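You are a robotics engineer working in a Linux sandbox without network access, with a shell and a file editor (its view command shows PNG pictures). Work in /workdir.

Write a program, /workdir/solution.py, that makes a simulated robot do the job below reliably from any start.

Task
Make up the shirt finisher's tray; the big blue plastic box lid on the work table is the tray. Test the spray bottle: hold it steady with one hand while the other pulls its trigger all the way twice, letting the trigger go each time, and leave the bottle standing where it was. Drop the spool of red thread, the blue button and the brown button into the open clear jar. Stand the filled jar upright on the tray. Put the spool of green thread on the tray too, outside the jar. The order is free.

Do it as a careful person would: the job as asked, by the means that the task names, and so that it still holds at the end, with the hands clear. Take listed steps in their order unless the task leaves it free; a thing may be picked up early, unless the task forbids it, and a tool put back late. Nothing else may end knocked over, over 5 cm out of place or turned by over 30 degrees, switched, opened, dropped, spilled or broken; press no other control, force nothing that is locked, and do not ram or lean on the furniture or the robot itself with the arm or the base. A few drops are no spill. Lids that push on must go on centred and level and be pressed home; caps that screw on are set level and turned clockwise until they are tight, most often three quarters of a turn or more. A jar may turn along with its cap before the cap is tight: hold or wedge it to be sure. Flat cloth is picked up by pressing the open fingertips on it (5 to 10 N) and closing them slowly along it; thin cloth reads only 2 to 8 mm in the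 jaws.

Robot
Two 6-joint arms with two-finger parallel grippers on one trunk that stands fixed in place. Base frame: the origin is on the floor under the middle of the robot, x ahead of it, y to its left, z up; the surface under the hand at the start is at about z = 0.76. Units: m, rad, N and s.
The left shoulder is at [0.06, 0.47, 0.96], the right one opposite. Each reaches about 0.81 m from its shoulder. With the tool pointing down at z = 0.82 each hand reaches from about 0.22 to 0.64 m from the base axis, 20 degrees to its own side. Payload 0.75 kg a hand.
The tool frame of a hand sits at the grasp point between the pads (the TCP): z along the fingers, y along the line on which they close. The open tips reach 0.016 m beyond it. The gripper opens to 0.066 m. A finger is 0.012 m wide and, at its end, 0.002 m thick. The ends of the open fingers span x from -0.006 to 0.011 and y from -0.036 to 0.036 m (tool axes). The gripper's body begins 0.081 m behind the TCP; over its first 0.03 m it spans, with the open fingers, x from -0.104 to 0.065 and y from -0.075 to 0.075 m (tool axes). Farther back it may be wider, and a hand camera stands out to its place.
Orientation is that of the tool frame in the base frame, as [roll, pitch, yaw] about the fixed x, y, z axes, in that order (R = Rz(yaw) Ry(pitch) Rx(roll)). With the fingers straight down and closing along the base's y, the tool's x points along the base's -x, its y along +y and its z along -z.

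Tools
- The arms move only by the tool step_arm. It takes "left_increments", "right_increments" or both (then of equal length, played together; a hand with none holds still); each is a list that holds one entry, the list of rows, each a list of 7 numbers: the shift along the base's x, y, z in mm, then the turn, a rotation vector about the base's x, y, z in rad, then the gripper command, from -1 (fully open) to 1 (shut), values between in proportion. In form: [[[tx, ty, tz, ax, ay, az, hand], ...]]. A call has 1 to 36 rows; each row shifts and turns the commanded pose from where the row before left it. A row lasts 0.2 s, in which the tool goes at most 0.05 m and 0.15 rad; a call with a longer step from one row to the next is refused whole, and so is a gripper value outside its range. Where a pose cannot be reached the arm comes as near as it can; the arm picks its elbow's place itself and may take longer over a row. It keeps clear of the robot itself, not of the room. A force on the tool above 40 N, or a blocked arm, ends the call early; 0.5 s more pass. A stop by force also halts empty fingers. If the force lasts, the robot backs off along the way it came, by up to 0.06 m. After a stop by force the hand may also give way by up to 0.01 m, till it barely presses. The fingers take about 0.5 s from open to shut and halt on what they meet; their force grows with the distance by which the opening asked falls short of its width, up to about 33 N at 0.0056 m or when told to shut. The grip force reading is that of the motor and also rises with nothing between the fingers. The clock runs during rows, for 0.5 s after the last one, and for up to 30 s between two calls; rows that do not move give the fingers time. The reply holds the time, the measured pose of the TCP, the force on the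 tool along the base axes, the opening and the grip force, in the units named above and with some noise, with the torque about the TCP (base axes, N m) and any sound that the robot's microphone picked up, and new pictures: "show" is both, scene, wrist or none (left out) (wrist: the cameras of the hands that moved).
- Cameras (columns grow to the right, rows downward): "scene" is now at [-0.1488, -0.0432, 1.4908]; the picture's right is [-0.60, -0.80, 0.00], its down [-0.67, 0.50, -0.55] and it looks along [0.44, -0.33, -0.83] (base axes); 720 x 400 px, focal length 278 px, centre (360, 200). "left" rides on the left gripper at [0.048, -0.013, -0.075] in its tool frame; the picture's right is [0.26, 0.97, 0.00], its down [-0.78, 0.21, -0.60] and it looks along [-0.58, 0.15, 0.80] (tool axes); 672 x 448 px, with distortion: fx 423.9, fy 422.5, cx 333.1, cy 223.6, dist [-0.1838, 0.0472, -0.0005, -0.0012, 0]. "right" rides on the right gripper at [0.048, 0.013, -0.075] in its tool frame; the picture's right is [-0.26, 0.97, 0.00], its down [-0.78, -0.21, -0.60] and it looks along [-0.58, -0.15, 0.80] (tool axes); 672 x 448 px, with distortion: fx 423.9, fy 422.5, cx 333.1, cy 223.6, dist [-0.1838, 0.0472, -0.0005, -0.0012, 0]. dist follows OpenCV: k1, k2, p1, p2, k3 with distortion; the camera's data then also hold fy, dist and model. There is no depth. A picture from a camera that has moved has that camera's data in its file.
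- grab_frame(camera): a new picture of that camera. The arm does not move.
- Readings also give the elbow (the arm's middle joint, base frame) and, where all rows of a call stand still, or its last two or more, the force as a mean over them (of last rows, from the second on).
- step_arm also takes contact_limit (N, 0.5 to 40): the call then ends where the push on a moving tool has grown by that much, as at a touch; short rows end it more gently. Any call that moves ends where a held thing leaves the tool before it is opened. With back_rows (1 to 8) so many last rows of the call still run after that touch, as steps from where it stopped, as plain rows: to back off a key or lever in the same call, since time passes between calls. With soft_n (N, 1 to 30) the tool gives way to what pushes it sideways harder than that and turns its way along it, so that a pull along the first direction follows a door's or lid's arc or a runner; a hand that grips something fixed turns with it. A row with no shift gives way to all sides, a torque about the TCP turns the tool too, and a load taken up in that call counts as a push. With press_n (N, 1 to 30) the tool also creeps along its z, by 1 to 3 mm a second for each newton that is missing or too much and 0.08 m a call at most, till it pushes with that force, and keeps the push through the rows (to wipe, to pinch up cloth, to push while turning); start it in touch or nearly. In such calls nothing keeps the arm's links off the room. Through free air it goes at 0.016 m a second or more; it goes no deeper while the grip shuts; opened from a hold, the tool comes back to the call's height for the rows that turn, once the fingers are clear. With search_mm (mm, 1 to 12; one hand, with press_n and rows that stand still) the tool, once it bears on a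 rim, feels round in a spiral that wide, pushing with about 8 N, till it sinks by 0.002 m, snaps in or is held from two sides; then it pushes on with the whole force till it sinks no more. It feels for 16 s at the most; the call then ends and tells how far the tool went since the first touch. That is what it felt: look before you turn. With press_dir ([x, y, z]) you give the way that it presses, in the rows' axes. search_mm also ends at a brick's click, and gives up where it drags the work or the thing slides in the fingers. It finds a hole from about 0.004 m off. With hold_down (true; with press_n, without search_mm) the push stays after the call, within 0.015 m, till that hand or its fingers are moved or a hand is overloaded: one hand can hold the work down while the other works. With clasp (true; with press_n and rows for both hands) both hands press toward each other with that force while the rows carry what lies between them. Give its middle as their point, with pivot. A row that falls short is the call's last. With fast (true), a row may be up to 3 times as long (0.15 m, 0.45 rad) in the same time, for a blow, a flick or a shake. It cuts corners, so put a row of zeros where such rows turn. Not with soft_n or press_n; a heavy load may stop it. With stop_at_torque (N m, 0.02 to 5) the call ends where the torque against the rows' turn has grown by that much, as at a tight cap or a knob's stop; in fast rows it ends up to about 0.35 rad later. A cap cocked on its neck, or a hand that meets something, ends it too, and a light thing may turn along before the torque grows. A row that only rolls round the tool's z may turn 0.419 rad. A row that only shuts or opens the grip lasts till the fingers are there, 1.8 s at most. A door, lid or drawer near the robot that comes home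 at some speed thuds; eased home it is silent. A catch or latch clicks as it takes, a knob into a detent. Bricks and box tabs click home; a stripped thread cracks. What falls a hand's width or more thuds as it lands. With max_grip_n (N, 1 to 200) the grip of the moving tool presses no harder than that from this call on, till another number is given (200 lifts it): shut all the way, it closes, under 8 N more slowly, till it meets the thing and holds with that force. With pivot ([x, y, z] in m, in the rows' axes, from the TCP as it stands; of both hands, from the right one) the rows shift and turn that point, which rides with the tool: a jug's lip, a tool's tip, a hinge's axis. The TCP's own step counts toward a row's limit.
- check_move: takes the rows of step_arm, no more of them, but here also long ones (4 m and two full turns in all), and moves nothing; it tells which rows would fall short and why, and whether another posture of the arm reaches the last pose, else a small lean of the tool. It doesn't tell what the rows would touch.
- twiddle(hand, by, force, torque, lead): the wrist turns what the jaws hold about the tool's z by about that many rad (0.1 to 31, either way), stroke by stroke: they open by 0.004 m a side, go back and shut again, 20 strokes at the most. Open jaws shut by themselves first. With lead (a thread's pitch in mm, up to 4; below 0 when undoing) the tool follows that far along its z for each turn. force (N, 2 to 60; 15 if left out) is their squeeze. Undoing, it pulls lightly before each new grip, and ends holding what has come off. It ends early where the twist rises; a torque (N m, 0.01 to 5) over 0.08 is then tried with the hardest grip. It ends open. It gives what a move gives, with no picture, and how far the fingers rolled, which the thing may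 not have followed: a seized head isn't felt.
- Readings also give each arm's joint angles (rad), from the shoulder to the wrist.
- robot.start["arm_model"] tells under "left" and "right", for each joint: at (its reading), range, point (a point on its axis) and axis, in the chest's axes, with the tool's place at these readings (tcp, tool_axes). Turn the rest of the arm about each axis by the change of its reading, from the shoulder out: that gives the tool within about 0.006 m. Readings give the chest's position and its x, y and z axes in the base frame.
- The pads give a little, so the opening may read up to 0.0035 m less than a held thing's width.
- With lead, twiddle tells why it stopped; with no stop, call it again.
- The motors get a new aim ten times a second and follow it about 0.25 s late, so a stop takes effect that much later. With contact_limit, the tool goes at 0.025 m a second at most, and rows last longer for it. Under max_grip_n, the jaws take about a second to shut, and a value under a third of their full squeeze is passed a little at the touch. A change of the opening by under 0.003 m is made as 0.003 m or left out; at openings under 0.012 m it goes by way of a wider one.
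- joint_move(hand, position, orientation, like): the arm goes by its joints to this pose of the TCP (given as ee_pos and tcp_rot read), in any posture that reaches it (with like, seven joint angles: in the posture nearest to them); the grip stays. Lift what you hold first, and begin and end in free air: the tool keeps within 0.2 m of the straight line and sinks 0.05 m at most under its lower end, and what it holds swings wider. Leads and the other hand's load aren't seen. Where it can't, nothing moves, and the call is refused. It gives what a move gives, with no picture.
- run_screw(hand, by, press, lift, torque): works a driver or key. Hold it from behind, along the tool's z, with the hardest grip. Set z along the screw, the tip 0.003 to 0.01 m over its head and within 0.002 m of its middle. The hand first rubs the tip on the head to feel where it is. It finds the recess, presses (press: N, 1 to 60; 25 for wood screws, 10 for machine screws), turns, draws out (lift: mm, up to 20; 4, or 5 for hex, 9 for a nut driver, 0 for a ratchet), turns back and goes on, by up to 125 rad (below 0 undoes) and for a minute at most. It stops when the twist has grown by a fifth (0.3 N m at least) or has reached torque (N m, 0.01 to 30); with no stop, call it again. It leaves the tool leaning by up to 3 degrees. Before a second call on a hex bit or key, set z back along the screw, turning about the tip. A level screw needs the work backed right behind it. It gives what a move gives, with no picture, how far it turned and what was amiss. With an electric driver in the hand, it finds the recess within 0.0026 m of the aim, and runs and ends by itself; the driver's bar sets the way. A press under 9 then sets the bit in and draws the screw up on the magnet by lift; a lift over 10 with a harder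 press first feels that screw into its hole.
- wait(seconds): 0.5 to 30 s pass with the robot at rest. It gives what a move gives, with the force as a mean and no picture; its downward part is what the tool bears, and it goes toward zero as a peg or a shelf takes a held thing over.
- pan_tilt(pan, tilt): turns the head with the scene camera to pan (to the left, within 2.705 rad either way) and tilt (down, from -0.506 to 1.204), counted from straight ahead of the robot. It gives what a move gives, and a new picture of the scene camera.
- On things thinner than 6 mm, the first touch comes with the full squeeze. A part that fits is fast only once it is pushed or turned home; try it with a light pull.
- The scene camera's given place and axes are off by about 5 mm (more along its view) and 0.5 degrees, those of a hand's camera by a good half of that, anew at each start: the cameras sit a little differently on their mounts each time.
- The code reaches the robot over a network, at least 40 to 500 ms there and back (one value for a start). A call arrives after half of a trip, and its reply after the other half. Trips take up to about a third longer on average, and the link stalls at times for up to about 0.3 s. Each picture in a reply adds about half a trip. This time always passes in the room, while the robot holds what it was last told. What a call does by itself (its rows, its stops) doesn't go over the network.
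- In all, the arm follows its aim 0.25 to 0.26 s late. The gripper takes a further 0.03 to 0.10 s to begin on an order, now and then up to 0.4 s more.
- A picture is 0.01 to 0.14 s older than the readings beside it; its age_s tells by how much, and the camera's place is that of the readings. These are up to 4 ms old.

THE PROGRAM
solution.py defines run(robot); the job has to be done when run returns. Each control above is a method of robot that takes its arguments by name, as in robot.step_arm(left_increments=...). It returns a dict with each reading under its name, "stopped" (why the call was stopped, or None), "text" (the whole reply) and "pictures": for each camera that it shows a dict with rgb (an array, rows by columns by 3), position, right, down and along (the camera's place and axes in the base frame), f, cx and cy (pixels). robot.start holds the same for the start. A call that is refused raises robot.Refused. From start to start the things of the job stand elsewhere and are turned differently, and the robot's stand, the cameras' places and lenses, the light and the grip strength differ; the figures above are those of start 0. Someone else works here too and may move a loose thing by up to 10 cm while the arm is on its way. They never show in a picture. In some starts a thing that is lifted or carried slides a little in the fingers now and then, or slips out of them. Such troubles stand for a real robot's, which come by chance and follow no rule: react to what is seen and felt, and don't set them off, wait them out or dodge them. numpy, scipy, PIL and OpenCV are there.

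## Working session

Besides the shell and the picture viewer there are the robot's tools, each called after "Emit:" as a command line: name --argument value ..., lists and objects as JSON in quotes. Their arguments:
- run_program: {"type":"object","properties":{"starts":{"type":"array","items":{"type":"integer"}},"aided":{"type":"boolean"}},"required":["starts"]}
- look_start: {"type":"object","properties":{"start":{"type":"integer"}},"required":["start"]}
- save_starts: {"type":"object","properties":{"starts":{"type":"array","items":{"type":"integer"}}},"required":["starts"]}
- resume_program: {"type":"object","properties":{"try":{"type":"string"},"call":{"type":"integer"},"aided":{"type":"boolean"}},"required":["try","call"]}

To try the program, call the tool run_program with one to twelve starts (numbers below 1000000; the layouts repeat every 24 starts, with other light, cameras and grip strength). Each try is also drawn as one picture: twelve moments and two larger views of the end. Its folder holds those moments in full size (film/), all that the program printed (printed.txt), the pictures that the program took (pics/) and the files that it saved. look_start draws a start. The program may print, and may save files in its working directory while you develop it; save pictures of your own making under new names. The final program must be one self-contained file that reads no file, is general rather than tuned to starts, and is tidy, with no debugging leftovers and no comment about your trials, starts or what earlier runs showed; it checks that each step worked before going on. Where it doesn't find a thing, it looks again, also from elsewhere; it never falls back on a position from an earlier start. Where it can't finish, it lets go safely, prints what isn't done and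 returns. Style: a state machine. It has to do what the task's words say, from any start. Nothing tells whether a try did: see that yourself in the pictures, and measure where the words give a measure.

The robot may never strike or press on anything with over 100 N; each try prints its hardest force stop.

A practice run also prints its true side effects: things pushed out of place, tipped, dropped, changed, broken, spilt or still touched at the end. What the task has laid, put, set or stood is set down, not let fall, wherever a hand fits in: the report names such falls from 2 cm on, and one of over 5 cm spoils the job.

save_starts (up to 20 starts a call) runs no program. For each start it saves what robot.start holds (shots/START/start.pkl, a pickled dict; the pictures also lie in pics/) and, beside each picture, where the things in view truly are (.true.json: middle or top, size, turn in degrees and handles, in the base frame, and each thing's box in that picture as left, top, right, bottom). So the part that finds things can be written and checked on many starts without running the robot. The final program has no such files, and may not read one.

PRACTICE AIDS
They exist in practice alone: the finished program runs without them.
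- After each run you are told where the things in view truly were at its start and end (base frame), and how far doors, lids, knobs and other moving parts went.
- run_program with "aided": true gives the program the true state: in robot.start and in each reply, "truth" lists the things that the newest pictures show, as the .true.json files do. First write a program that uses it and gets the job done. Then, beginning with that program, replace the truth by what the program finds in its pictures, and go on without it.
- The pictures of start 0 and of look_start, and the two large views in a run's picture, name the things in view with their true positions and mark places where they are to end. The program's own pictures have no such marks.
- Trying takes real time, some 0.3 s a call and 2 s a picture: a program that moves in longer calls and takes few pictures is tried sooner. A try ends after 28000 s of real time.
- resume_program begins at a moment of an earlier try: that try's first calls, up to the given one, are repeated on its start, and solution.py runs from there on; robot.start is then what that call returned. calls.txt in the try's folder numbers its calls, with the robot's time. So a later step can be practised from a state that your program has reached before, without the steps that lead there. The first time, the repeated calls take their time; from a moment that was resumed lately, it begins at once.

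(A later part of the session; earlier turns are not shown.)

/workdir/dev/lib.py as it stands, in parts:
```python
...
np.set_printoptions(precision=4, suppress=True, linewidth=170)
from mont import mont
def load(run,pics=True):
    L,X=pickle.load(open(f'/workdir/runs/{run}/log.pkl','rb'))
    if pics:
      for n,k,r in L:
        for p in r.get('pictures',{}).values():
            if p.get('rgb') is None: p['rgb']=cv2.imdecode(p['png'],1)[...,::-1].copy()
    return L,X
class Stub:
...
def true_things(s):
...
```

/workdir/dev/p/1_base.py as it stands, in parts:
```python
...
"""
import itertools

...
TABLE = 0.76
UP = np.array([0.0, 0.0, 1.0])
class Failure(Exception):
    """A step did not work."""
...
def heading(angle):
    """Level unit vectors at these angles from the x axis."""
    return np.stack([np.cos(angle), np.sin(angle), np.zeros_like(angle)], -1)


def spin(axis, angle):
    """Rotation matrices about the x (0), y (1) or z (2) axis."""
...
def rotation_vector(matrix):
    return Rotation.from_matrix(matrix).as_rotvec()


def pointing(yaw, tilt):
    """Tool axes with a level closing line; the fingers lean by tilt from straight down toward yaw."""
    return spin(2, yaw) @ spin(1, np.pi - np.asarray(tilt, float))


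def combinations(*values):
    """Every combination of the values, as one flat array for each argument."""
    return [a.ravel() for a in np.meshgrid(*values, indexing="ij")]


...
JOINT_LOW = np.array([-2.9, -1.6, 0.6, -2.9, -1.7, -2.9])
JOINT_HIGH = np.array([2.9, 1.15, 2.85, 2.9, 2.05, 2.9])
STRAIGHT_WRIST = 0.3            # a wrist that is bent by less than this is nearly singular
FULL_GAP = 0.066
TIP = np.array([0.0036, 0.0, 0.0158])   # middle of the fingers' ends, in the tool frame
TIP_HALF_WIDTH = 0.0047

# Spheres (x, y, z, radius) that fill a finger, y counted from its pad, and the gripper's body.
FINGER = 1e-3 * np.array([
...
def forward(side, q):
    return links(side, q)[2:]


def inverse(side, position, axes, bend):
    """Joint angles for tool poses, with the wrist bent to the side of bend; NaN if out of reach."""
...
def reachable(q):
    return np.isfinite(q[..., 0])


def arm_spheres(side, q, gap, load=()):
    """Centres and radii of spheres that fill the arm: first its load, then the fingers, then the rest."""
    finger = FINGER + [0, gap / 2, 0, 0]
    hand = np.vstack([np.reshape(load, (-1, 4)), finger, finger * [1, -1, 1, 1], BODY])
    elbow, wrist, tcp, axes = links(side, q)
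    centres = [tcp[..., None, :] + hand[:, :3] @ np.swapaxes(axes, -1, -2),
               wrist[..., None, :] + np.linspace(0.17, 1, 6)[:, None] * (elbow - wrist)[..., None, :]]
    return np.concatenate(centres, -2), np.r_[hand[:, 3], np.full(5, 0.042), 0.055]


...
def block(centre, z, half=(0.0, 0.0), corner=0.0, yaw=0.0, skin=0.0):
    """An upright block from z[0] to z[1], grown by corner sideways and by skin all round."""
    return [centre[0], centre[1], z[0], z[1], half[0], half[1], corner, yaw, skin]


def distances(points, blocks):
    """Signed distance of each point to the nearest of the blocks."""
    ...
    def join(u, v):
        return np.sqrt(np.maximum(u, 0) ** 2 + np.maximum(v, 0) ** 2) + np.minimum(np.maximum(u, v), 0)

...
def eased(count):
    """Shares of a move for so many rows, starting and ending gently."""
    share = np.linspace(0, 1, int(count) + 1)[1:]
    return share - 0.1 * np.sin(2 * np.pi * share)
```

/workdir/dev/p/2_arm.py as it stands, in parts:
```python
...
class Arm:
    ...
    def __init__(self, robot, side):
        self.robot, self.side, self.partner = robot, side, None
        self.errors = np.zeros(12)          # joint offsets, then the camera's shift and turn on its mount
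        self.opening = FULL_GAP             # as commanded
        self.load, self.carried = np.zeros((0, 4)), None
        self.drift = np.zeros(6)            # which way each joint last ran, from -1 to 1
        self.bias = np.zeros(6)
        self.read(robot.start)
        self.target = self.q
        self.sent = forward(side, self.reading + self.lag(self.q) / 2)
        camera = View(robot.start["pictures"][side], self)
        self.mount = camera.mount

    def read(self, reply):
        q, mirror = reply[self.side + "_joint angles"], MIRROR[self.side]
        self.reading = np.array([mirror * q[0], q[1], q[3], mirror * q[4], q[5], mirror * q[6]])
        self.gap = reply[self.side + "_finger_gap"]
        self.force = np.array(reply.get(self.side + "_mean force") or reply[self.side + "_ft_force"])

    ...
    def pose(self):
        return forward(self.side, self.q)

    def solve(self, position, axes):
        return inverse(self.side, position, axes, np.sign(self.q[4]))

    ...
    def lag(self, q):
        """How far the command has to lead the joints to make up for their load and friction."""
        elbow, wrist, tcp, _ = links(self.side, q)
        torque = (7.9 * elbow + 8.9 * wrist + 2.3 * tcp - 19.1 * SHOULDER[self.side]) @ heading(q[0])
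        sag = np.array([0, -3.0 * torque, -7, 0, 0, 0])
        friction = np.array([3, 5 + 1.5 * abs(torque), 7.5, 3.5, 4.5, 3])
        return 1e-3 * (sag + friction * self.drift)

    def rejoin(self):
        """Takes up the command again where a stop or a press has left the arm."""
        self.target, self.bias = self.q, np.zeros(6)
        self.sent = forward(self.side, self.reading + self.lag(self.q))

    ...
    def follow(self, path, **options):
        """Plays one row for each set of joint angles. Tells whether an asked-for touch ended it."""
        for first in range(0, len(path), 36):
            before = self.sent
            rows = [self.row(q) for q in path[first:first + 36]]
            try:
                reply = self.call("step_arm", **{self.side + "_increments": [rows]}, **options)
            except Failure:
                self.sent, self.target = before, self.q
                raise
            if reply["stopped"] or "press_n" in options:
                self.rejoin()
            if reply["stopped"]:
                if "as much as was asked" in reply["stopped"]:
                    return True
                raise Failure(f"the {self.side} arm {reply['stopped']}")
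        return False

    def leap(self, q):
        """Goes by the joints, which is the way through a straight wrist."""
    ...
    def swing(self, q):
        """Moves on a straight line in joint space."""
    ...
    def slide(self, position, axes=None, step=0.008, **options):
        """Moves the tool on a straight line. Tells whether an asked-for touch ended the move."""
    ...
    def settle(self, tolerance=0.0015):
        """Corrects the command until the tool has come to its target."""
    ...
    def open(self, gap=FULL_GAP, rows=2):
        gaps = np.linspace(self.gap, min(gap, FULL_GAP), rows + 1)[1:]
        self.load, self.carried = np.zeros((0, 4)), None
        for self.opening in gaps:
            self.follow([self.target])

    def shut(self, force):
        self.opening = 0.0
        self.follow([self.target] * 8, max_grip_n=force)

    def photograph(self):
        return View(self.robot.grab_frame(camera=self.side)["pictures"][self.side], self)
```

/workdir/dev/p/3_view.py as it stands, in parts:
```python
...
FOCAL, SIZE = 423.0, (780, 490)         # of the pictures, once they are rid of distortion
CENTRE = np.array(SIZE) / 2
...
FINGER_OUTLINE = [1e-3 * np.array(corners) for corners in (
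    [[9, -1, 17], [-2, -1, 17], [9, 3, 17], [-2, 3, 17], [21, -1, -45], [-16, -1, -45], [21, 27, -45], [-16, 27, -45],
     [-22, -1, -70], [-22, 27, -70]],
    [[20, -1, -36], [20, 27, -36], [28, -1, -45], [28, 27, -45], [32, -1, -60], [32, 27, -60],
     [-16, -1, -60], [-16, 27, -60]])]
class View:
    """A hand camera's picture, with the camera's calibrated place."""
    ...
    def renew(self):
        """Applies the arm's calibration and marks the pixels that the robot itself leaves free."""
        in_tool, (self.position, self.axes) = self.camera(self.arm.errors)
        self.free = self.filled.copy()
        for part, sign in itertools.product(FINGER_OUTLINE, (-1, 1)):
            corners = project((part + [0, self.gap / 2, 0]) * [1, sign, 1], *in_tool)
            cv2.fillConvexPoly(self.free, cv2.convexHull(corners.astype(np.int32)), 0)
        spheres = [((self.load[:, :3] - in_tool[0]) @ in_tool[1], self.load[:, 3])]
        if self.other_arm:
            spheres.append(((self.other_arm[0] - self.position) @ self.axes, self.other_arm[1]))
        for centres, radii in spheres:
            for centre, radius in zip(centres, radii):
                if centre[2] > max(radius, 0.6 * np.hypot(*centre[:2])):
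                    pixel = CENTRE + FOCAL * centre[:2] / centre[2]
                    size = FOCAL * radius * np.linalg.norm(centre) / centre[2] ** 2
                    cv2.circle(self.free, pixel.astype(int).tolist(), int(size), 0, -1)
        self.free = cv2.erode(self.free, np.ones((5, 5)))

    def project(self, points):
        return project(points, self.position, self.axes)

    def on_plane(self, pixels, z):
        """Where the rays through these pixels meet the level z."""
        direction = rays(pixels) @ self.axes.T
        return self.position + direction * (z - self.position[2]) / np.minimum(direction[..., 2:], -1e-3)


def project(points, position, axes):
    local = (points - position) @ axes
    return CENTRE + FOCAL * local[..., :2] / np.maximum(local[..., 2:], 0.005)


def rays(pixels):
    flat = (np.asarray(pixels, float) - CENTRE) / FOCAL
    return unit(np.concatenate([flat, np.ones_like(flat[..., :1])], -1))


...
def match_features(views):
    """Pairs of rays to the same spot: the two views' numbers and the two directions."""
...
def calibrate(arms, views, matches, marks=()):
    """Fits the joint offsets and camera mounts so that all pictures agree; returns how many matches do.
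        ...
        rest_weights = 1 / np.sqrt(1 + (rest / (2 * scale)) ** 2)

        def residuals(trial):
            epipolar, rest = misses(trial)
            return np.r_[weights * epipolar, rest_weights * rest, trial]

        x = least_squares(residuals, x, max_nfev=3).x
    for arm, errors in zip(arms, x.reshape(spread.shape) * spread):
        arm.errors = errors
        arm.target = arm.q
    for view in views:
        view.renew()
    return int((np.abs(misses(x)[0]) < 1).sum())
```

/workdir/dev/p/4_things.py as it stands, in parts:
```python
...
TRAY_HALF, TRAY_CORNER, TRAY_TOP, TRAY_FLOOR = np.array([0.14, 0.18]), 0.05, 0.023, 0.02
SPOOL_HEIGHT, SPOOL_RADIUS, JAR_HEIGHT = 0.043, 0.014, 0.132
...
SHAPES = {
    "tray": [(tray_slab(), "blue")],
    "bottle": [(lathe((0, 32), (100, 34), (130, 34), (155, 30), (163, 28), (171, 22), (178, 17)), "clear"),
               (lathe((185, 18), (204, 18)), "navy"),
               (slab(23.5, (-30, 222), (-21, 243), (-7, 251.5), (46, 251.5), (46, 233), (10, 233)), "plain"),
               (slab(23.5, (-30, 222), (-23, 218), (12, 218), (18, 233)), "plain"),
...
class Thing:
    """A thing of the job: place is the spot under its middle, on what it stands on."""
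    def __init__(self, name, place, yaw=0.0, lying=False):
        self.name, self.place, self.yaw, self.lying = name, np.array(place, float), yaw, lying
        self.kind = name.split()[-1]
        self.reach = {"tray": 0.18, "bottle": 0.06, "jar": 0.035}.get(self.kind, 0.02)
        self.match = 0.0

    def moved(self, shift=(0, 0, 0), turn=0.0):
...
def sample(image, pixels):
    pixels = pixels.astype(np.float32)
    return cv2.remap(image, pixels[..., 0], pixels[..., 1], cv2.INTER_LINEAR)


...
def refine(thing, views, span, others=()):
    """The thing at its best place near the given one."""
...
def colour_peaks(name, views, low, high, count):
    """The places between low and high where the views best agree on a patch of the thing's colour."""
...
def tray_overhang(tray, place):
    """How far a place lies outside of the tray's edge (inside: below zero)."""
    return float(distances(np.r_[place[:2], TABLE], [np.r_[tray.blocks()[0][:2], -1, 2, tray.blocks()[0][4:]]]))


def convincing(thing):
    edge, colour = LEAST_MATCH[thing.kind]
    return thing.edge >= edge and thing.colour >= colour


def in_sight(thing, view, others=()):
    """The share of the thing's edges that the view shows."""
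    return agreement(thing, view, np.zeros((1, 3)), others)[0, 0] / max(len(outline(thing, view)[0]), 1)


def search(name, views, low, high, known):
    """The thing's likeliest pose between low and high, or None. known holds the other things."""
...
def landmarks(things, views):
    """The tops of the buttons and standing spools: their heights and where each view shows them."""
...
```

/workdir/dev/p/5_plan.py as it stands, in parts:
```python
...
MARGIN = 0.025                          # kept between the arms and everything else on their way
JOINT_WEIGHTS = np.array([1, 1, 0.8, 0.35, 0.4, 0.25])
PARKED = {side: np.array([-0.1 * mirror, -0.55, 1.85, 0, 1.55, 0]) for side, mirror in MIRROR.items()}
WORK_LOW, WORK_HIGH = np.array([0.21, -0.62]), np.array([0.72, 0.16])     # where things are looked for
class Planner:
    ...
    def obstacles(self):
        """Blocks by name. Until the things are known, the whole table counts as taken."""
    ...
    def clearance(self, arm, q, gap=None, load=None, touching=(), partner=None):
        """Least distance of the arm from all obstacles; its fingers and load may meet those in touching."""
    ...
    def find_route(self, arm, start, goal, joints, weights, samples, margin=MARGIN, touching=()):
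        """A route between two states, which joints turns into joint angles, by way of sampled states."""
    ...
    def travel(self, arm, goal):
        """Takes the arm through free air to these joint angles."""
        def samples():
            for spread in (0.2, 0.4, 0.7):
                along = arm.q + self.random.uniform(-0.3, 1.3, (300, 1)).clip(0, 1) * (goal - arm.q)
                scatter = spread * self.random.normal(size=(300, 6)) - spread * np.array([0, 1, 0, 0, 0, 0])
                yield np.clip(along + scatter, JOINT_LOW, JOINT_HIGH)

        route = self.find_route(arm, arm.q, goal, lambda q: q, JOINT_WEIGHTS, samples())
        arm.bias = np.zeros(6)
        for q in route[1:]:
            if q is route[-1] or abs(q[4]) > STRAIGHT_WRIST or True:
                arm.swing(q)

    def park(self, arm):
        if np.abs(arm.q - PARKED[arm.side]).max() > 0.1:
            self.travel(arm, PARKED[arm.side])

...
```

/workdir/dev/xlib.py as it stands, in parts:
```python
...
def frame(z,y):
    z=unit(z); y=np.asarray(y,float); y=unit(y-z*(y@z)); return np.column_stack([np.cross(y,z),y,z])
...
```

```bash
cd /workdir/dev && python3 - <<'E'
s=open('p/5_plan.py').read()
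s=s.replace("""            if q is route[-1] or abs(q[4]) > STRAIGHT_WRIST or True:
                arm.swing(q)
""","""            arm.swing(q)
""")
s=s.replace("""                yield np.clip(along + scatter, JOINT_LOW, JOINT_HIGH)
""","""                states = np.clip(along + scatter, JOINT_LOW, JOINT_HIGH)
                yield states[np.abs(states[:, 4]) > STRAIGHT_WRIST]
""")
a=s.index('    def park(self')
s=s[:a]+'''    def carry(self, arm, goal, turn, tilt):
        """Takes what the arm holds, upright and as low as possible, till the TCP is over goal and has turned by turn."""
        def joints(states):
            return arm.solve(states[:, :3], pointing(states[:, 3], tilt))

        position, axes = forward(arm.side, arm.target)
        yaw = np.arctan2(-axes[0, 1], axes[1, 1])
        start, goal = np.r_[position, yaw], np.r_[goal[:2], position[2], yaw + turn]

        def samples():
            for rise in (0, 0, 0.05, 0.12, 0.28):
                along = start + self.random.uniform(0, 1, (400, 1)) * (goal - start)
                yield along + self.random.normal(size=(400, 4)) * [0.08, 0.08, 0, 0.6] + np.outer(
                    self.random.uniform(0, rise, 400), [0, 0, 1, 0])

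        route = self.find_route(arm, start, goal, joints, np.array([2, 2, 6, 0.25]), samples(), 0.018, ("table", "tray"))
        for a, b in zip(route, route[1:]):
            count = 2 + max(np.linalg.norm(b[:3] - a[:3]) / 0.014, abs(b[3] - a[3]) / 0.06)
            arm.follow(joints(a + eased(count)[:, None] * (b - a)))

    def park(self, arm):
        if np.abs(arm.q - PARKED[arm.side]).max() > 0.1:
            self.travel(arm, PARKED[arm.side])

    def rate(self, arm, tcp, axes, offsets, bend, gap, touching, partner=None):
        """For tool poses that each come with a chain of offsets: the joint angles, and how well they serve."""
        q = inverse(arm.side, np.array([tcp + offset for offset in offsets]), axes, bend)
        good = reachable(q).all(0) & (np.abs(np.diff(np.nan_to_num(q), axis=0)).max((0, 2)) < 0.7)
        merit = np.full(len(good), -np.inf)
        if good.any():
            some = q[:, good]
            partner = partner or (PARKED[arm.partner.side], FULL_GAP)
            room = self.clearance(arm, some, gap, NO_LOAD, touching, partner).min(0)
            strain = (3 * np.maximum(0.6 - np.abs(some[..., 4]), 0) + 3 * np.maximum(0.9 - some[..., 2], 0)
                      + 2 * np.maximum(np.abs(some[..., [3, 5]]) - 2.4, 0).sum(-1) + 0.1 * np.abs(some[..., 3])).max(0)
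            merit[good] = np.where(room > 0.004, 14 * np.sqrt(np.clip(room, 0, 0.022)) - strain, -np.inf)
        return q, merit

    def vantages(self, arm, spot, distance, slant, partner=None, count=1500):
        """Free postures from which the camera sees the spot above the fingers."""
        lean, side, yaw = self.random.uniform([slant[0], -np.pi, -np.pi], [slant[1], np.pi, np.pi], (count, 3)).T
        sight = arm.mount[1] @ rays(CENTRE - [0, 125])
        upright = Rotation.align_vectors([-UP], [sight])[0].as_matrix()
        axes = spin(2, side) @ spin(1, lean) @ spin(2, yaw) @ upright
        cameras = spot - self.random.uniform(*distance, (count, 1)) * (axes @ sight)
        q = inverse(arm.side, cameras - axes @ arm.mount[0], axes, 1)
        q = q[reachable(q) & (np.abs(q[:, 3]) < 1.4) & (q[:, 4] > 0.45)]
        return q[self.clearance(arm, q, partner=partner) > MARGIN + 0.005] if len(q) else q

    def survey(self, arm, spots, earlier=()):
        """One picture of each spot, in postures that differ as much as possible."""
        self.park(arm.partner)
        chosen = []
        taken = [view.reading for view in earlier if view.arm is arm] or [arm.q]
        weights = np.array([2, 2, 2, 1, 1.5, 0.5])
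        for spot in spots:
            q = self.vantages(arm, np.r_[spot, TABLE + 0.04], (0.32, 0.46), (0.3, 0.7))
            if len(q):
                chosen.append(q[cdist(q * weights, np.array(taken + chosen) * weights).min(1).argmax()])
        views = []
        while chosen:
            nearest = np.linalg.norm((np.array(chosen) - arm.q) * JOINT_WEIGHTS, axis=1).argmin()
            self.travel(arm, chosen.pop(nearest))
            views.append(arm.photograph())
        return views

    def look(self, things, earlier, distance=(0.27, 0.42)):
        """A picture that shows as many of the things as possible, from elsewhere than the earlier ones."""
        marks = np.array([[thing.place, thing.place + thing.height * UP] for thing in things])
        middle = marks.mean((0, 1))
        tall = [thing for thing in self.things.values() if thing.kind in ("bottle", "jar")]
        loaded = [arm for arm in self.arms if arm.carried]
        best = -np.inf, None, None
        for arm in loaded or self.arms:
            partner = PARKED[arm.partner.side], FULL_GAP
            q = np.vstack([self.vantages(arm, spot, distance, (0.25, 0.7), partner, 700)
                           for spot in (middle, marks[0].mean(0))])
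            if not len(q):
                continue
            tcp, axes = forward(arm.side, q)
            cameras = tcp + axes @ arm.mount[0]
            pixels = project(marks.reshape(1, -1, 3), cameras[:, None], axes @ arm.mount[1])
            shown = sample(cv2.erode(arm.window(), np.ones((45, 45)), borderValue=0), pixels).reshape(len(q), -1, 2).min(2)
            merit = np.zeros(len(q))
            for k, thing in enumerate(things):
                screens = sum((other.blocks() for other in tall if other.name != thing.name), [block((0, 0), (0, 0))])
                line = marks[k].mean(0) + np.linspace(0, 1, 20)[:, None] * (cameras[:, None] - marks[k].mean(0))
                merit += shown[:, k] * np.where(distances(line, screens).min(1) > 0.012, 1, 0.4)
            merit -= 0.35 * np.linalg.norm((q - arm.q) * JOINT_WEIGHTS, axis=1)
            merit -= 0.35 * np.linalg.norm((partner[0] - arm.partner.q) * JOINT_WEIGHTS)
            if earlier:
                merit += 5 * np.minimum(cdist(cameras, [view.position for view in earlier]).min(1), 0.15)
            if merit.max() > best[0]:
                best = merit.max(), arm, q[merit.argmax()]
        _, arm, q = best
        if arm is None:
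            raise Failure("no place to look from")
        self.park(arm.partner)
        self.travel(arm, q)
        return arm.photograph()

'''
open('p/5_plan.py','w').write(s)

s=open('p/1_base.py').read()
s=s.replace("TIP_HALF_WIDTH = 0.0047\n","TIP_HALF_WIDTH = 0.0047\nNO_LOAD = np.zeros((0, 3))\n")
s=s.replace("def arm_spheres(side, q, gap, load=()):","def arm_spheres(side, q, gap, load=NO_LOAD):")
s=s.replace("np.vstack([np.reshape(load, (-1, 4)), finger,","np.vstack([np.c_[load, np.zeros(len(load))], finger,")
open('p/1_base.py','w').write(s)

s=open('p/2_arm.py').read()
s=s.replace("np.zeros((0, 4)), None","NO_LOAD, None")
s=s.replace("""        self.target = self.q
        self.sent = forward(side, self.reading + self.lag(self.q) / 2)
        camera = View(robot.start["pictures"][side], self)
        self.mount = camera.mount
""","""        self.rejoin()
        first = View(robot.start["pictures"][side], self)
        self.mount, self.frame = first.mount, first.filled
""")
s=s.replace("""    def photograph(self):""","""    def window(self):
        \"\"\"The pixels of the hand's camera that its fingers and load leave free.\"\"\"
        return hand_window(self.frame, self.mount, self.gap, self.load)

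    def photograph(self):""")
open('p/2_arm.py','w').write(s)

s=open('p/3_view.py').read()
a=s.index("        self.free = self.filled.copy()"); b=s.index("    def project(self, points)")
s=s[:a]+'''        self.free = hand_window(self.filled, in_tool, self.gap, self.load)
        if self.other_arm:
            for centre, radius in zip((self.other_arm[0] - self.position) @ self.axes, self.other_arm[1]):
                if centre[2] > max(radius, 0.6 * np.hypot(*centre[:2])):
                    pixel = CENTRE + FOCAL * centre[:2] / centre[2]
                    size = FOCAL * radius * np.linalg.norm(centre) / centre[2] ** 2
                    cv2.circle(self.free, pixel.astype(int).tolist(), int(size), 0, -1)

'''+s[b:]
a=s.index("    def on_plane"); b=s.index("def project(points")
s=s[:a].rstrip()+'''


def hand_window(frame, mount, gap, load):
    """The frame without the pixels that the fingers and their load cover."""
    free = frame.copy()
    parts = [(part + [0, gap / 2, 0]) * [1, sign, 1] for part in FINGER_OUTLINE for sign in (-1, 1)]
    for part in filter(len, parts + [load]):
        cv2.fillConvexPoly(free, cv2.convexHull(project(part, *mount).astype(np.int32)), 0)
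    return cv2.erode(free, np.ones((5, 5)))


'''+s[b:]
s=s.replace("        arm.errors = errors\n        arm.target = arm.q\n","        arm.target = arm.target + (errors - arm.errors)[:6]\n        arm.errors = errors\n")
open('p/3_view.py','w').write(s)

s=open('p/4_things.py').read()
s=s.replace("        self.match = 0.0\n","        self.height = max(corners[:, 2].max() for corners, _ in SHAPES[name])\n        self.match = self.edge = self.colour = 0.0\n")
open('p/4_things.py','w').write(s)
E
cat > p/6_job.py <<'E'

# ---------------------------------------------------------------- the job

FILLING = ("blue button", "brown button", "red spool")
STANDOFF, CLOSE = 0.07, 0.028           # from where a grasp is looked at before the fingers go in
GUARD = 22.0                            # an unexpected touch of this force ends a move near things
CARRY_HEIGHT = TRAY_TOP + 0.012
YAWS = np.arange(-12, 12) * np.pi / 12
# Height of the grip, how far the fingertips go past it, opening on the way in, force, openings of a good grip.
GRIPS = {"button": (0.0, 0.0, 0.040, 12, (0.016, 0.025)), "spool": (0.030, 0.011, 0.052, 15, (0.019, 0.031)),
         "jar": (0.119, 0.010, FULL_GAP, 28, (0.039, 0.051)), "bottle": (0.161, 0.014, FULL_GAP, 24, (0.049, 0.063))}
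TRIGGER_SPOT, TRIGGER_STROKE = np.array([0.047, 0.0, 0.192]), 0.015


class Hold:
    """Ways to hold a thing, with the fingers leaning by tilt: point is the spot of the tool that meets
    the thing's axis, height above its foot."""

    def __init__(self, thing, tilt):
        self.thing, self.tilt = thing, tilt
        self.height, depth, self.opening, self.force, self.widths = GRIPS[thing.kind]
        if thing.lying:
            self.height, depth = SPOOL_RADIUS, 0.009
        self.point = TIP - [0, 0, depth]
        if thing.kind == "button":
            share = 0.6 * np.clip(tilt / 0.5, -1, 1)
            self.point = TIP + [share * TIP_HALF_WIDTH, 0, 0]
            self.height = TIP_HALF_WIDTH * abs(np.sin(tilt)) * (1 - abs(share))
        self.arm = self.yaw = self.standoff = None

    def tcp(self, foot, axes):
        return foot + self.height * UP - axes @ self.point


class Job(Planner):
    """The state machine. Each state does one step and returns the state that follows."""

    def __init__(self, robot):
        super().__init__(robot)
        self.in_jar, self.pulls = set(), 0
        self.bottle_home = None             # where the bottle belongs, while it stands elsewhere
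        self.step, self.hold, self.spots = None, None, None
        self.setbacks = collections.Counter()

    def run(self):
        state = self.explore
        while state:
            try:
                state = state()
            except Failure as failure:
                print(f"{self.step or 'looking'}: {failure}")
                self.setbacks[self.step] += 1
                state = self.recover if sum(self.setbacks.values()) < 30 and state != self.finish else None

    # ------------------------------------------------------------ knowing where the things are

    def others(self, name):
        return [thing for thing in self.things.values() if thing.name not in (name, "tray")]

    def confirm(self, name, view, span=0.007):
        """Updates a thing's place from a picture. Tells whether it is there, or None if it is out of sight."""
        thing, others = self.things[name], self.others(name)
        share = in_sight(thing, view, others)
        if share < 0.25:
            return None
        found = refine(thing, [view], span, others)
        trace("confirm", self, name, view, share, found)
        if convincing(found):
            if share > 0.5:
                self.things[name] = found
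            return True
        return False if share > 0.5 else None

    def seek(self, name, views, low=WORK_LOW, high=WORK_HIGH):
        found = search(name, views, np.maximum(low, WORK_LOW), np.minimum(high, WORK_HIGH), self.things)
        if found:
            self.things[name] = found
        trace("seek", self, name, found)
        return found is not None

    def review(self, names):
        """Looks until each of these things has been seen, where it was or anywhere else on the table."""
        wanted, views = [name for name in names if name in self.things], []
        while wanted and len(views) < 5:
            views.append(self.look([self.things[name] for name in wanted], views))
            for name in list(wanted):
                place = self.things[name].place[:2]
                seen = self.confirm(name, views[-1])
                if seen or len(views) > 1 and self.seek(name, views, place - 0.15, place + 0.15):
                    wanted.remove(name)
        wanted += [name for name in names if name not in self.things]
        if wanted:
            arm = next((arm for arm in self.arms if arm.carried), self.arms[0])
            views += self.survey(arm, [(x, y) for x in (0.3, 0.52) for y in (-0.48, -0.25, -0.02)], views)
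            for name in wanted:
                if not self.seek(name, views):
                    self.things.pop(name, None)

    def on_tray(self, name):
        return (name in self.things and "tray" in self.things
                and tray_overhang(self.things["tray"], self.things[name].place) < -0.015 - self.things[name].reach)

    def open_steps(self):
        steps = [name for name in FILLING if name not in self.in_jar]
        steps += [name for name in ("green spool", "jar") if not self.on_tray(name)]
        return steps + ["spray test"] * (self.pulls < 2) + ["bottle"] * (self.bottle_home is not None)

    # ------------------------------------------------------------ choosing grasps

    def over_jar(self, hold, arm, bend):
        """Poses that hold a thing in the jar's mouth: joint angles from the hover down, TCPs, axes and merits."""
        if hold.thing.kind == "button":
            tilts, height = (-0.6, -0.3, 0, 0.3, 0.6), 0.008
        elif hold.thing.lying:
            tilts, height = [hold.tilt - np.copysign(np.pi / 2, hold.tilt)], 0.015
        else:
            tilts, height = [hold.tilt], hold.height - 0.01
        yaw, tilt = combinations(YAWS, tilts)
        axes = pointing(yaw, tilt)
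        tcp = self.things["jar"].place + (JAR_HEIGHT + height) * UP - axes @ hold.point
        q, merit = self.rate(arm, tcp, axes, [0.04 * UP, 0 * UP], bend, hold.opening, ("jar", hold.thing.name))
        return q, tcp, axes, merit - 0.3 * np.abs(tilt) - 2 * np.maximum(np.abs(tilt) - 0.9, 0)

    def over_spots(self, hold, arm, bend, spots, yaws=YAWS):
        """Poses that stand a thing on one of the spots: joint angles, TCPs, axes and merits."""
        which, yaw = combinations(np.arange(len(spots)), yaws)
        axes = pointing(yaw, hold.tilt)
        tcp = hold.tcp(spots[which], axes)
        offsets = [0.012 * UP, 0 * UP, -0.5 * STANDOFF * axes[..., 2], -STANDOFF * axes[..., 2]]
        q, merit = self.rate(arm, tcp, axes, offsets, bend, hold.opening, ("table", "tray", hold.thing.name))
        return q, tcp, axes, merit - 2 * np.linalg.norm(spots[which] - hold.thing.place, axis=1)

    def free_spots(self, spots, thing):
        blocks = sum((other.blocks() for other in self.others(thing.name)), [block((0, 0), (0, 0))])
        return spots[distances(spots + 0.003 * UP, blocks) > thing.reach + 0.045]

    def tray_spots(self, thing):
        """Free places on the tray's floor, between its ribs."""
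        tray = self.things["tray"]
        local = np.column_stack(combinations([-0.055, -0.02, 0.02, 0.055], [-0.087, -0.029, 0.029, 0.087], TRAY_FLOOR))
        return self.free_spots(tray.place + local @ spin(2, tray.yaw).T, thing)

    def grasps(self, thing, tilts, yaws, arms):
        """For each arm, bend of its wrist and tilt: a Hold, the bend, and joint angles and merits for all yaws."""
        for arm, bend, tilt in itertools.product(arms, (1, -1), tilts):
            hold = Hold(thing, tilt)
            hold.arm, axes = arm, pointing(yaws, tilt)
            offsets = [-share * STANDOFF * axes[..., 2] for share in (1, 0.65, 0.3, 0)] + [CARRY_HEIGHT * UP]
            q, merit = self.rate(arm, hold.tcp(thing.place, axes), axes, offsets, bend, hold.opening,
                                 ("table", "tray", thing.name) if thing.place[2] > TABLE else ("table", thing.name))
            if np.isfinite(merit).any():
                yield hold, bend, q, merit - 0.15 * np.linalg.norm((q[0] - arm.q) * JOINT_WEIGHTS, axis=1).clip(0, 9)

    def best_hold(self, thing, spots):
        """The grasp that serves best for taking the thing to one of the spots, or into the jar; or None."""
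        tilts = np.radians([70, 80, -70, -80] if thing.kind == "bottle" else np.arange(-56, 57, 8))
        yaws = thing.yaw + np.array([0, np.pi]) if thing.lying else YAWS
        best, best_merit = None, -np.inf
        for hold, bend, q, merit in self.grasps(thing, tilts, yaws, self.arms):
            merit = np.nan_to_num(merit, nan=-np.inf, neginf=-np.inf) - 0.25 * (hold.arm.side == "left")
            merit -= {"button": 1.3, "bottle": 0.0}.get(thing.kind, 0.7) * abs(hold.tilt)
            if spots is None:
                merit += max(self.over_jar(hold, hold.arm, either)[-1].max() for either in (1, -1))
            elif thing.kind == "bottle":
                merit += self.over_spots(hold, hold.arm, bend, spots, yaws)[-1].reshape(len(spots), -1).max(0)
            else:
                merit += self.over_spots(hold, hold.arm, bend, spots)[-1].max()
            k = merit.argmax()
            if merit[k] > best_merit:
                best, best_merit = hold, merit[k]
                hold.yaw, hold.standoff = yaws[k], q[0, k]
        trace("hold", self, best, best_merit)
        return best

    def trigger_pushes(self, bottle, arm, partner):
        """The best way for the arm's shut fingertips to push the trigger: merit, joint angles at the standoff, axes."""
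        swerve, tilt, roll = combinations(np.radians(np.arange(-40, 41, 10)), np.radians([55, 65, 75, 85]), [-1, 1])
        axes = pointing(bottle.yaw + np.pi + swerve, tilt) @ spin(2, roll * np.pi / 2)
        ahead = heading(bottle.yaw)
        tcp = bottle.place + spin(2, bottle.yaw) @ TRIGGER_SPOT - axes @ TIP
        offsets = [0.012 * ahead - 0.05 * axes[..., 2], 0.012 * ahead, -(TRIGGER_STROKE + 0.004) * ahead]
        best = -np.inf, None, None
        for bend in (1, -1):
            q, merit = self.rate(arm, tcp, axes, offsets, bend, 0.0, ("bottle",), partner)
            merit = merit - 1.5 * np.abs(swerve) - np.abs(tilt - np.pi / 2)
            if merit.max() > best[0]:
                best = merit.max(), q[0, merit.argmax()], axes[merit.argmax()]
        return best

    def spray_hold(self, bottle):
        """The best grasp of the bottle's side that leaves the trigger to the other hand, or None."""
        turns = np.radians([sign * angle for sign in (-1, 1) for angle in (60, 75, 90, 105, 120)])
        options = []
        standing, self.things["bottle"] = self.things["bottle"], bottle
        for hold, _, q, merit in self.grasps(bottle, np.radians([65, 75, 85, -65, -75, -85]), bottle.yaw + turns, self.arms):
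            merit = merit - 1.5 * np.abs(np.abs(turns) - np.pi / 2) - np.abs(abs(hold.tilt) - np.pi / 2)
            k = np.nanargmax(merit)
            hold.yaw, hold.standoff = bottle.yaw + turns[k], q[0, k]
            options.append((merit[k] + self.trigger_pushes(bottle, hold.arm.partner, (q[3, k], hold.opening))[0], hold))
        self.things["bottle"] = standing
        merit, hold = max(options, key=lambda option: option[0], default=(-np.inf, None))
        trace("hold", self, hold, merit)
        return hold if merit > -np.inf else None

    # ------------------------------------------------------------ handling things

    def guarded(self, arm, position, axes=None, step=0.005):
        if arm.slide(position, axes, step, contact_limit=GUARD):
            raise Failure(f"the {arm.side} hand touched something on its way")

    def grasp(self, hold):
        """Goes to the thing, looking at it twice on the way, and shuts the fingers on it."""
        arm, name = hold.arm, hold.thing.name
        axes = pointing(hold.yaw, hold.tilt)
        self.park(arm.partner)
        arm.open(hold.opening, 1)
        self.travel(arm, hold.standoff)
        if not self.confirm(name, arm.photograph(), 0.009):
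            raise Failure("it is no longer where it was")
        tcp = hold.tcp(self.things[name].place, axes)
        if np.linalg.norm(np.cross(tcp - arm.pose[0], axes[:, 2])) > 0.004:
            arm.slide(tcp - STANDOFF * axes[:, 2], axes)
        self.guarded(arm, tcp - CLOSE * axes[:, 2], axes)
        arm.settle(0.002)
        if self.confirm(name, arm.photograph(), 0.004) is False:
            raise Failure("it is no longer where it was")
        hold.thing = self.things[name]
        tcp = hold.tcp(hold.thing.place, axes)
        if hold.thing.kind == "button":
            self.guarded(arm, tcp + 0.007 * UP, axes)
            self.guarded(arm, tcp + 0.004 * UP, axes)
            arm.settle(0.0012)
            self.press_down(arm)
        else:
            self.guarded(arm, tcp, axes)
            arm.settle()
        trace("at", self, arm, tcp)
        arm.shut(hold.force)
        trace("shut", self, arm, tcp)
        self.check_grip(hold, "the fingers did not get hold of it")
        position, axes = arm.pose
        arm.carried = hold.thing
        arm.load = (np.vstack([corners[::4] for corners, _ in hold.thing.parts()]) - position) @ axes

    def press_down(self, arm):
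        arm.follow([arm.target] * 8, press_n=1.5, press_dir=[0, 0, -1])

    def check_grip(self, hold, complaint="it has slipped out of the fingers"):
        if not hold.widths[0] < hold.arm.gap < hold.widths[1]:
            raise Failure(f"{complaint} (opening {hold.arm.gap:.3f} m)")

    def let_go(self, arm):
        """Opens the fingers gently and draws them back."""
        arm.open(min(arm.gap + 0.022, FULL_GAP), 4)
        position, axes = forward(arm.side, arm.target)
        arm.slide(position - STANDOFF * axes[:, 2] + 0.004 * UP)

    # ------------------------------------------------------------ the states

    def explore(self):
        """Photographs the table with both hands, calibrates the arms and finds the things."""
        right, left = self.arms
        self.things = {}
        for arm in self.arms:
            arm.leap(arm.q)
        views = self.survey(right, [(0.55, -0.35), (0.55, -0.08), (0.4, -0.2)])
        x, y = next(iter(colour_peaks("tray", views, WORK_LOW, WORK_HIGH, 1)), (0.6, -0.2, 0))[:2]
        views += self.survey(right, [(x, y)] + [(0.33, y + side) for side in (-0.17, -0.1, -0.04, 0.02, 0.08, 0.14)], views)
        views += self.survey(left, [(0.5, y + 0.1)] + [(0.35, y + side) for side in (-0.03, 0.03, 0.08, 0.12, 0.16, 0.2)])
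        matches = match_features(views)
        if calibrate(self.arms, views, matches) < 120:
            raise Failure("the pictures do not agree")
        for name in SHAPES:
            self.seek(name, views)
        calibrate(self.arms, views, matches, landmarks(list(self.things.values()), views))
        self.things = {name: refine(thing, views, 0.008, self.others(name)) for name, thing in self.things.items()}
        trace("explored", self)
        return self.choose

    def choose(self):
        """Looks over the table and picks the next step that can be done."""
        self.step = None
        self.review([name for name in SHAPES if name not in self.in_jar and (name != "tray" or name not in self.things)])
        steps = [step for step in self.open_steps() if self.setbacks[step] < 6]
        for self.step in steps:
            self.hold, self.spots = None, None
            if self.step == "spray test" and "bottle" in self.things:
                self.hold = self.spray_hold(self.things["bottle"])
                if self.hold:
                    return self.steady_bottle
                self.spots = self.spray_spots()
            elif self.step not in self.things:
                continue
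            elif self.step == "bottle":
                self.spots = self.bottle_home[None]
            elif self.step in FILLING:
                self.hold = "jar" in self.things and self.best_hold(self.things[self.step], None)
            elif "tray" in self.things:
                self.spots = self.tray_spots(self.things[self.step])
            if self.spots is not None and len(self.spots):
                self.hold = self.best_hold(self.things.get(self.step) or self.things["bottle"], self.spots)
            if self.hold:
                return self.pick_up
        self.step = None
        if steps:
            raise Failure("no way found to do: " + ", ".join(steps))
        return self.finish

    def spray_spots(self):
        """The nearest free places on the table at which both hands can get at the bottle."""
        bottle = self.things["bottle"]
        shifts = np.column_stack(combinations(np.arange(-0.12, 0.05, 0.04), np.arange(-0.2, 0.21, 0.04), 0.0))
        spots = self.free_spots(bottle.place + shifts[np.argsort(np.linalg.norm(shifts, axis=1))], bottle)
        blocks = self.obstacles()
        spots = spots[(distances(spots + 0.01 * UP, blocks["tray"] + blocks["laundry"]) > 0.046) & (spots[:, 0] > 0.27)]
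        serving = (spot for spot in spots if self.spray_hold(Thing("bottle", spot, bottle.yaw)))
        return np.array(list(itertools.islice(serving, 3)))

    def pick_up(self):
        hold, arm = self.hold, self.hold.arm
        self.grasp(hold)
        if hold.thing.kind == "bottle" and self.bottle_home is None:
            self.bottle_home = hold.thing.place
        lift = 0.012 if hold.thing.kind == "bottle" else CARRY_HEIGHT
        arm.slide(forward(arm.side, arm.target)[0] + lift * UP, step=0.005)
        arm.settle(0.003)
        self.check_grip(hold)
        return self.drop_in_jar if self.spots is None else self.set_down

    def drop_in_jar(self):
        hold, arm, name = self.hold, self.hold.arm, self.hold.thing.name
        options = [self.over_jar(hold, arm, bend) for bend in (1, -1)]
        q, _, axes, merit = (np.concatenate([option[k] for option in options], axis=int(k == 0)) for k in range(4))
        merit = merit - 0.3 * np.linalg.norm(np.nan_to_num(q[0] - arm.q) * JOINT_WEIGHTS, axis=1)
        if not np.isfinite(merit.max()):
            raise Failure("the jar's mouth is out of reach")
        best = merit.argmax()
        offset = forward(arm.side, q[1, best])[0] - self.things["jar"].place
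        self.travel(arm, q[0, best])
        self.check_grip(hold)
        if not self.confirm("jar", arm.photograph(), 0.005):
            raise Failure("the jar is no longer where it was")
        tcp = self.things["jar"].place + offset
        arm.slide(tcp + 0.02 * UP, axes[best], 0.005)
        arm.settle()
        self.guarded(arm, tcp, axes[best])
        arm.settle(0.002)
        self.check_grip(hold)
        trace("at", self, arm, tcp)
        del self.things[name]
        self.in_jar.add(name)
        arm.open(arm.gap + 0.014, 4)
        arm.slide(tcp + 0.05 * UP)
        arm.open(rows=1)
        return self.check_jar

    def check_jar(self):
        """Makes sure that what was dropped has not ended beside the jar."""
        name, jar, views = self.hold.thing.name, self.things["jar"], []
        for _ in range(3):
            views.append(self.look([jar], views, (0.24, 0.32)))
            found = search(name, views, jar.place[:2] - 0.18, jar.place[:2] + 0.18, self.things)
            trace("seek", self, name, found)
            if found and np.linalg.norm((found.place - jar.place)[:2]) < jar.reach:
                break
            if found and len(views) > 1:
                self.things[name] = found
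                self.in_jar.remove(name)
                raise Failure("it has missed the jar")
        return self.choose

    def set_down(self):
        hold, arm, name = self.hold, self.hold.arm, self.hold.thing.name
        yaws = np.array([hold.yaw]) if name == "bottle" else YAWS
        q, tcp, axes, merit = self.over_spots(hold, arm, np.sign(arm.q[4]), self.spots, yaws)
        merit = merit - 0.5 * np.linalg.norm(np.nan_to_num(q[0] - arm.q) * JOINT_WEIGHTS, axis=1)
        if not np.isfinite(merit.max()):
            raise Failure("there is no place to set it down")
        best = merit.argmax()
        turn = rotation_vector(axes[best] @ forward(arm.side, arm.target)[1].T)[2]
        self.carry(arm, tcp[best], turn, hold.tilt)
        self.check_grip(hold)
        arm.slide(tcp[best] + 0.005 * UP, axes[best], 0.003, contact_limit=GUARD)
        self.press_down(arm)
        trace("at", self, arm, tcp[best])
        self.check_grip(hold)
        foot = arm.pose[0] + arm.pose[1] @ hold.point
        self.things[name] = Thing(name, np.r_[foot[:2], self.spots[0, 2]],
                                  hold.thing.yaw + rotation_vector(axes[best] @ pointing(hold.yaw, hold.tilt).T)[2], hold.thing.lying)
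        self.let_go(arm)
        if self.step == "bottle":
            self.bottle_home = None
        return self.choose

    def steady_bottle(self):
        self.grasp(self.hold)
        self.hold.arm.carried, self.hold.arm.load = None, NO_LOAD
        return self.pull_trigger

    def pull_trigger(self):
        holder, arm = self.hold.arm, self.hold.arm.partner
        merit, standoff, axes = self.trigger_pushes(self.things["bottle"], arm, (holder.q, holder.gap))
        if standoff is None:
            raise Failure("the trigger is out of reach")
        arm.open(0.04, 1)
        self.travel(arm, standoff)
        self.confirm("bottle", arm.photograph(), 0.004)
        arm.open(0.0, 1)
        bottle = self.things["bottle"]
        ahead = heading(bottle.yaw)
        tcp = bottle.place + spin(2, bottle.yaw) @ TRIGGER_SPOT - axes @ TIP
        self.guarded(arm, tcp + 0.008 * ahead, axes)
        arm.settle()
        for _ in range(2):
            for depth in (-0.004, 0, 0.004, 0.008, 0.012, 0.016, 0.02, 0.024, 0.028)[::1 + self.pulls]:
                arm.slide(tcp - depth * ahead, axes, 0.003)
                holder.photograph()
                trace("push", self, arm, tcp, ahead, depth)
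            arm.photograph()
            arm.slide(tcp + 0.008 * ahead, axes, 0.004)
            arm.settle()
            holder.photograph()
            trace("push", self, arm, tcp, ahead, -0.008)
            self.pulls += 1
        arm.slide(tcp + 0.012 * ahead - 0.05 * axes[:, 2])
        arm.open(rows=1)
        self.park(arm)
        self.let_go(holder)
        return self.choose

    def recover(self):
        for arm in self.arms:
            if arm.carried and self.hold.widths[0] < arm.gap < self.hold.widths[1] and self.setbacks[self.step] < 4:
                if self.spots is None:
                    self.review(["jar"])
                    return self.drop_in_jar
                return self.set_down
        for arm in self.arms:
            if arm.carried or self.clearance(arm, arm.q) < MARGIN:
                self.let_go(arm)
            arm.open(rows=1)
        return self.choose if self.things else self.explore

    def finish(self):
        for arm in sorted(self.arms, key=lambda arm: arm.pose[0][2], reverse=True):
            self.park(arm)
        print("Not done: " + ", ".join(self.open_steps()) if self.open_steps() else "The job is done.")


def run(robot):
    Job(robot).run()
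E
sed -i 's/^import itertools/import collections\nimport itertools/' p/1_base.py
cat > trace.py <<'E'
def trace(what, job, *a):
    r = job.arms[0].robot; n = len(getattr(r, 'log', [])) - 1; mm = lambda v: (np.asarray(v) * 1000).round(1)
    if what == 'confirm':
        name, view, share, f = a; print(n, 'confirm', name, view.arm.side[0], 'sh%.2f e%.2f c%.2f' % (share, f.edge, f.colour), mm(f.place - job.things[name].place)[:2])
    elif what == 'seek':
        name, f = a; print(n, 'seek', name, f and (mm(f.place), round(np.degrees(f.yaw)), f.lying, round(f.edge, 2), round(f.colour, 2)))
    elif what == 'hold':
        h, m = a; print(n, 'hold', h and (h.thing.name, h.arm.side, round(np.degrees(h.yaw)), round(np.degrees(h.tilt)), h.standoff.round(2)), round(m, 2))
    elif what in ('at', 'shut'):
        arm, tcp = a; print(n, what, 'err', mm(arm.pose[0] - tcp), 'F', arm.force, 'gap', arm.gap)
    elif what == 'push':
        arm, tcp, ahead, d = a; h = arm.partner
        if not hasattr(job, 'h0'): job.h0 = h.pose[0]
        ang = [t.get('now') for t in r.log[-1][2].get('truth', []) if t['name'] == 'spray trigger']
        print(n, 'push', mm(d), 'in', mm((tcp - arm.pose[0]) @ ahead), 'dz', mm((arm.pose[0] - tcp)[2]), 'holder', mm((job.h0 - h.pose[0]) @ ahead), 'F', (arm.force @ ahead).round(1), (h.force @ ahead).round(1), h.gap, ang)
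    elif what == 'explored':
        print(n, {k: mm(t.place[:2]).tolist() for k, t in job.things.items()})
        for arm in job.arms: print(np.degrees(arm.errors[:6]).round(2), mm(arm.errors[6:9]))
    if hasattr(r, 'extra') and what in ('confirm', 'explored', 'hold'): r.extra.append((what, n, {k: (t.place, t.yaw, t.lying) for k, t in job.things.items()}, [arm.errors for arm in job.arms]))
E
cat > build.sh <<'E'
cd /workdir/dev; cat p/*.py trace.py harness.py $@ > ../solution.py; python3 -c "compile(open('../solution.py').read(),'s','exec')"
E
sed -i "s#^from mont import mont#from mont import mont\nexec(open('/workdir/dev/trace.py').read())#" lib.py
sh build.sh; cat > t18.py <<'E'
from lib import *
import lib
def world(s):
    r=pickle.load(open(f'/workdir/shots/{s}/start.pkl','rb')); J=Job(Stub([(0,0,r)])); T=true_things(s)
    J.things={k:T[k] for k in ('tray','bottle','jar')}
    for n,p in zip(('red spool','green spool'),T['thread spool']): J.things[n]=Thing(n,p)
    for n,p in zip(('blue button','brown button'),T.get('button',[])): J.things[n]=Thing(n,p)
    for a in J.arms: a.reading=PARKED[a.side].copy()
    return J
if __name__=='__main__':
  lib.trace=lambda *a:None
  for s in range(24):
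    J=world(s); t0=time.time(); out=[]
    def show(n,h): out.append(f'{n[:5]}:'+(f'{h.arm.side[0]}{"-" if h.standoff[4]<0 else ""}{round(np.degrees(h.yaw))}/{round(np.degrees(h.tilt))}' if h else 'NONE'))
    for n in FILLING:
        if n in J.things: show(n,J.best_hold(J.things[n],None)); del J.things[n]
    for n in ('green spool','jar'):
        sp=J.tray_spots(J.things[n]); show(n,J.best_hold(J.things[n],sp)); del J.things[n]; J.things[n]=Thing(n,sp[3 if n!='jar' else 0]+([0,0,0] if n=='jar' else 0))
    h=J.spray_hold(J.things['bottle']); show('spray',h)
    if not h:
        sp=J.spray_spots(); print(sp); show('bottle',J.best_hold(J.things['bottle'],sp))
    print(s,' '.join(out),round(time.time()-t0,1))
E
python3 t18.py
```

```text
0 blue :r-60/24 brown:r-75/-16 red s:r120/-32 green:r-180/-8 jar:r120/0 spray:l--62/85 1.3
1 blue :r135/0 brown:r-30/-8 red s:r165/-16 green:r135/0 jar:r45/8 spray:l--62/85 1.4
2 blue :r15/0 brown:r15/-8 red s:r135/-24 green:r-165/-8 jar:r45/8 spray:l--62/85 1.4
3 blue :r-15/0 brown:r-60/-24 red s:r105/-16 green:r-165/-8 jar:r30/8 spray:l--62/85 1.4
4 blue :r60/0 brown:r15/0 red s:r-165/-16 green:r60/0 jar:r45/8 spray:l--62/85 1.4
5 blue :r-30/32 brown:r-90/-16 red s:r165/-8 green:r165/-24 jar:r-30/0 spray:l--62/85 1.3
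6 blue :r120/0 brown:r-75/-32 red s:r90/-16 green:r30/0 jar:r-90/-16 spray:l--62/85 1.3
7 blue :r150/0 brown:r60/0 red s:r165/-16 green:r60/0 jar:r-75/-8 spray:l--62/85 1.3
8 blue :r90/0 brown:r-15/-8 red s:r150/0 green:r60/0 jar:r45/8 spray:l--62/85 1.6
9 blue :r-75/-32 brown:r15/0 red s:r-30/0 green:r-180/-40 jar:r75/8 spray:l--62/85 1.3
10 blue :r-45/-8 brown:r-60/-16 red s:r135/-8 green:r165/-32 jar:r30/0 spray:l--62/85 1.3
11 blue :r135/-8 brown:r-90/-32 red s:r45/0 green:r-165/-16 jar:r30/8 spray:l--62/85 1.3
12 red s:r-60/-32 green:r-15/40 jar:r30/8 spray:l--62/85 0.7
13 blue :r120/-16 brown:r-45/0 red s:r135/0 green:r60/0 jar:r45/8 spray:l--62/85 1.4
14 blue :r60/0 brown:r75/0 red s:r-165/-8 green:r-180/-32 jar:r-90/-8 spray:l--62/85 1.3
15 blue :r165/0 brown:r120/0 red s:r-30/16 green:r-165/-16 jar:r45/8 spray:l--62/85 1.3
16 blue :r-75/-32 brown:r105/-16 red s:r120/-24 green:r-180/-16 jar:r45/8 spray:l--62/85 1.4
17 blue :r0/-24 red s:r-180/0 green:r45/0 jar:r30/8 spray:l--62/85 1.2
18 blue :r-75/48 brown:r30/0 red s:r120/16 green:r165/-32 jar:r-90/-16 spray:l--62/85 1.2
[[ 0.41 -0.22  0.76]
 [ 0.37 -0.22  0.76]
 [ 0.41 -0.18  0.76]]
19 blue :r-90/-16 brown:r-120/-32 red s:r-90/8 green:r135/-24 jar:r0/0 spray:NONE bottl:r120/-70 2.0
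20 blue :r135/0 brown:r60/0 red s:r135/-16 green:r75/8 jar:r30/8 spray:l--62/85 1.3
21 blue :r90/0 brown:r15/-8 red s:r-165/-8 green:r-180/-32 jar:r-75/-8 spray:l--62/85 1.3
22 blue :r-75/-32 brown:r-105/0 red s:r135/-8 green:r45/0 jar:r30/0 spray:l--62/85 1.5
23 blue :r165/0 brown:r-90/0 red s:r75/0 green:r150/-16 jar:r30/0 spray:l--62/85 1.3
```

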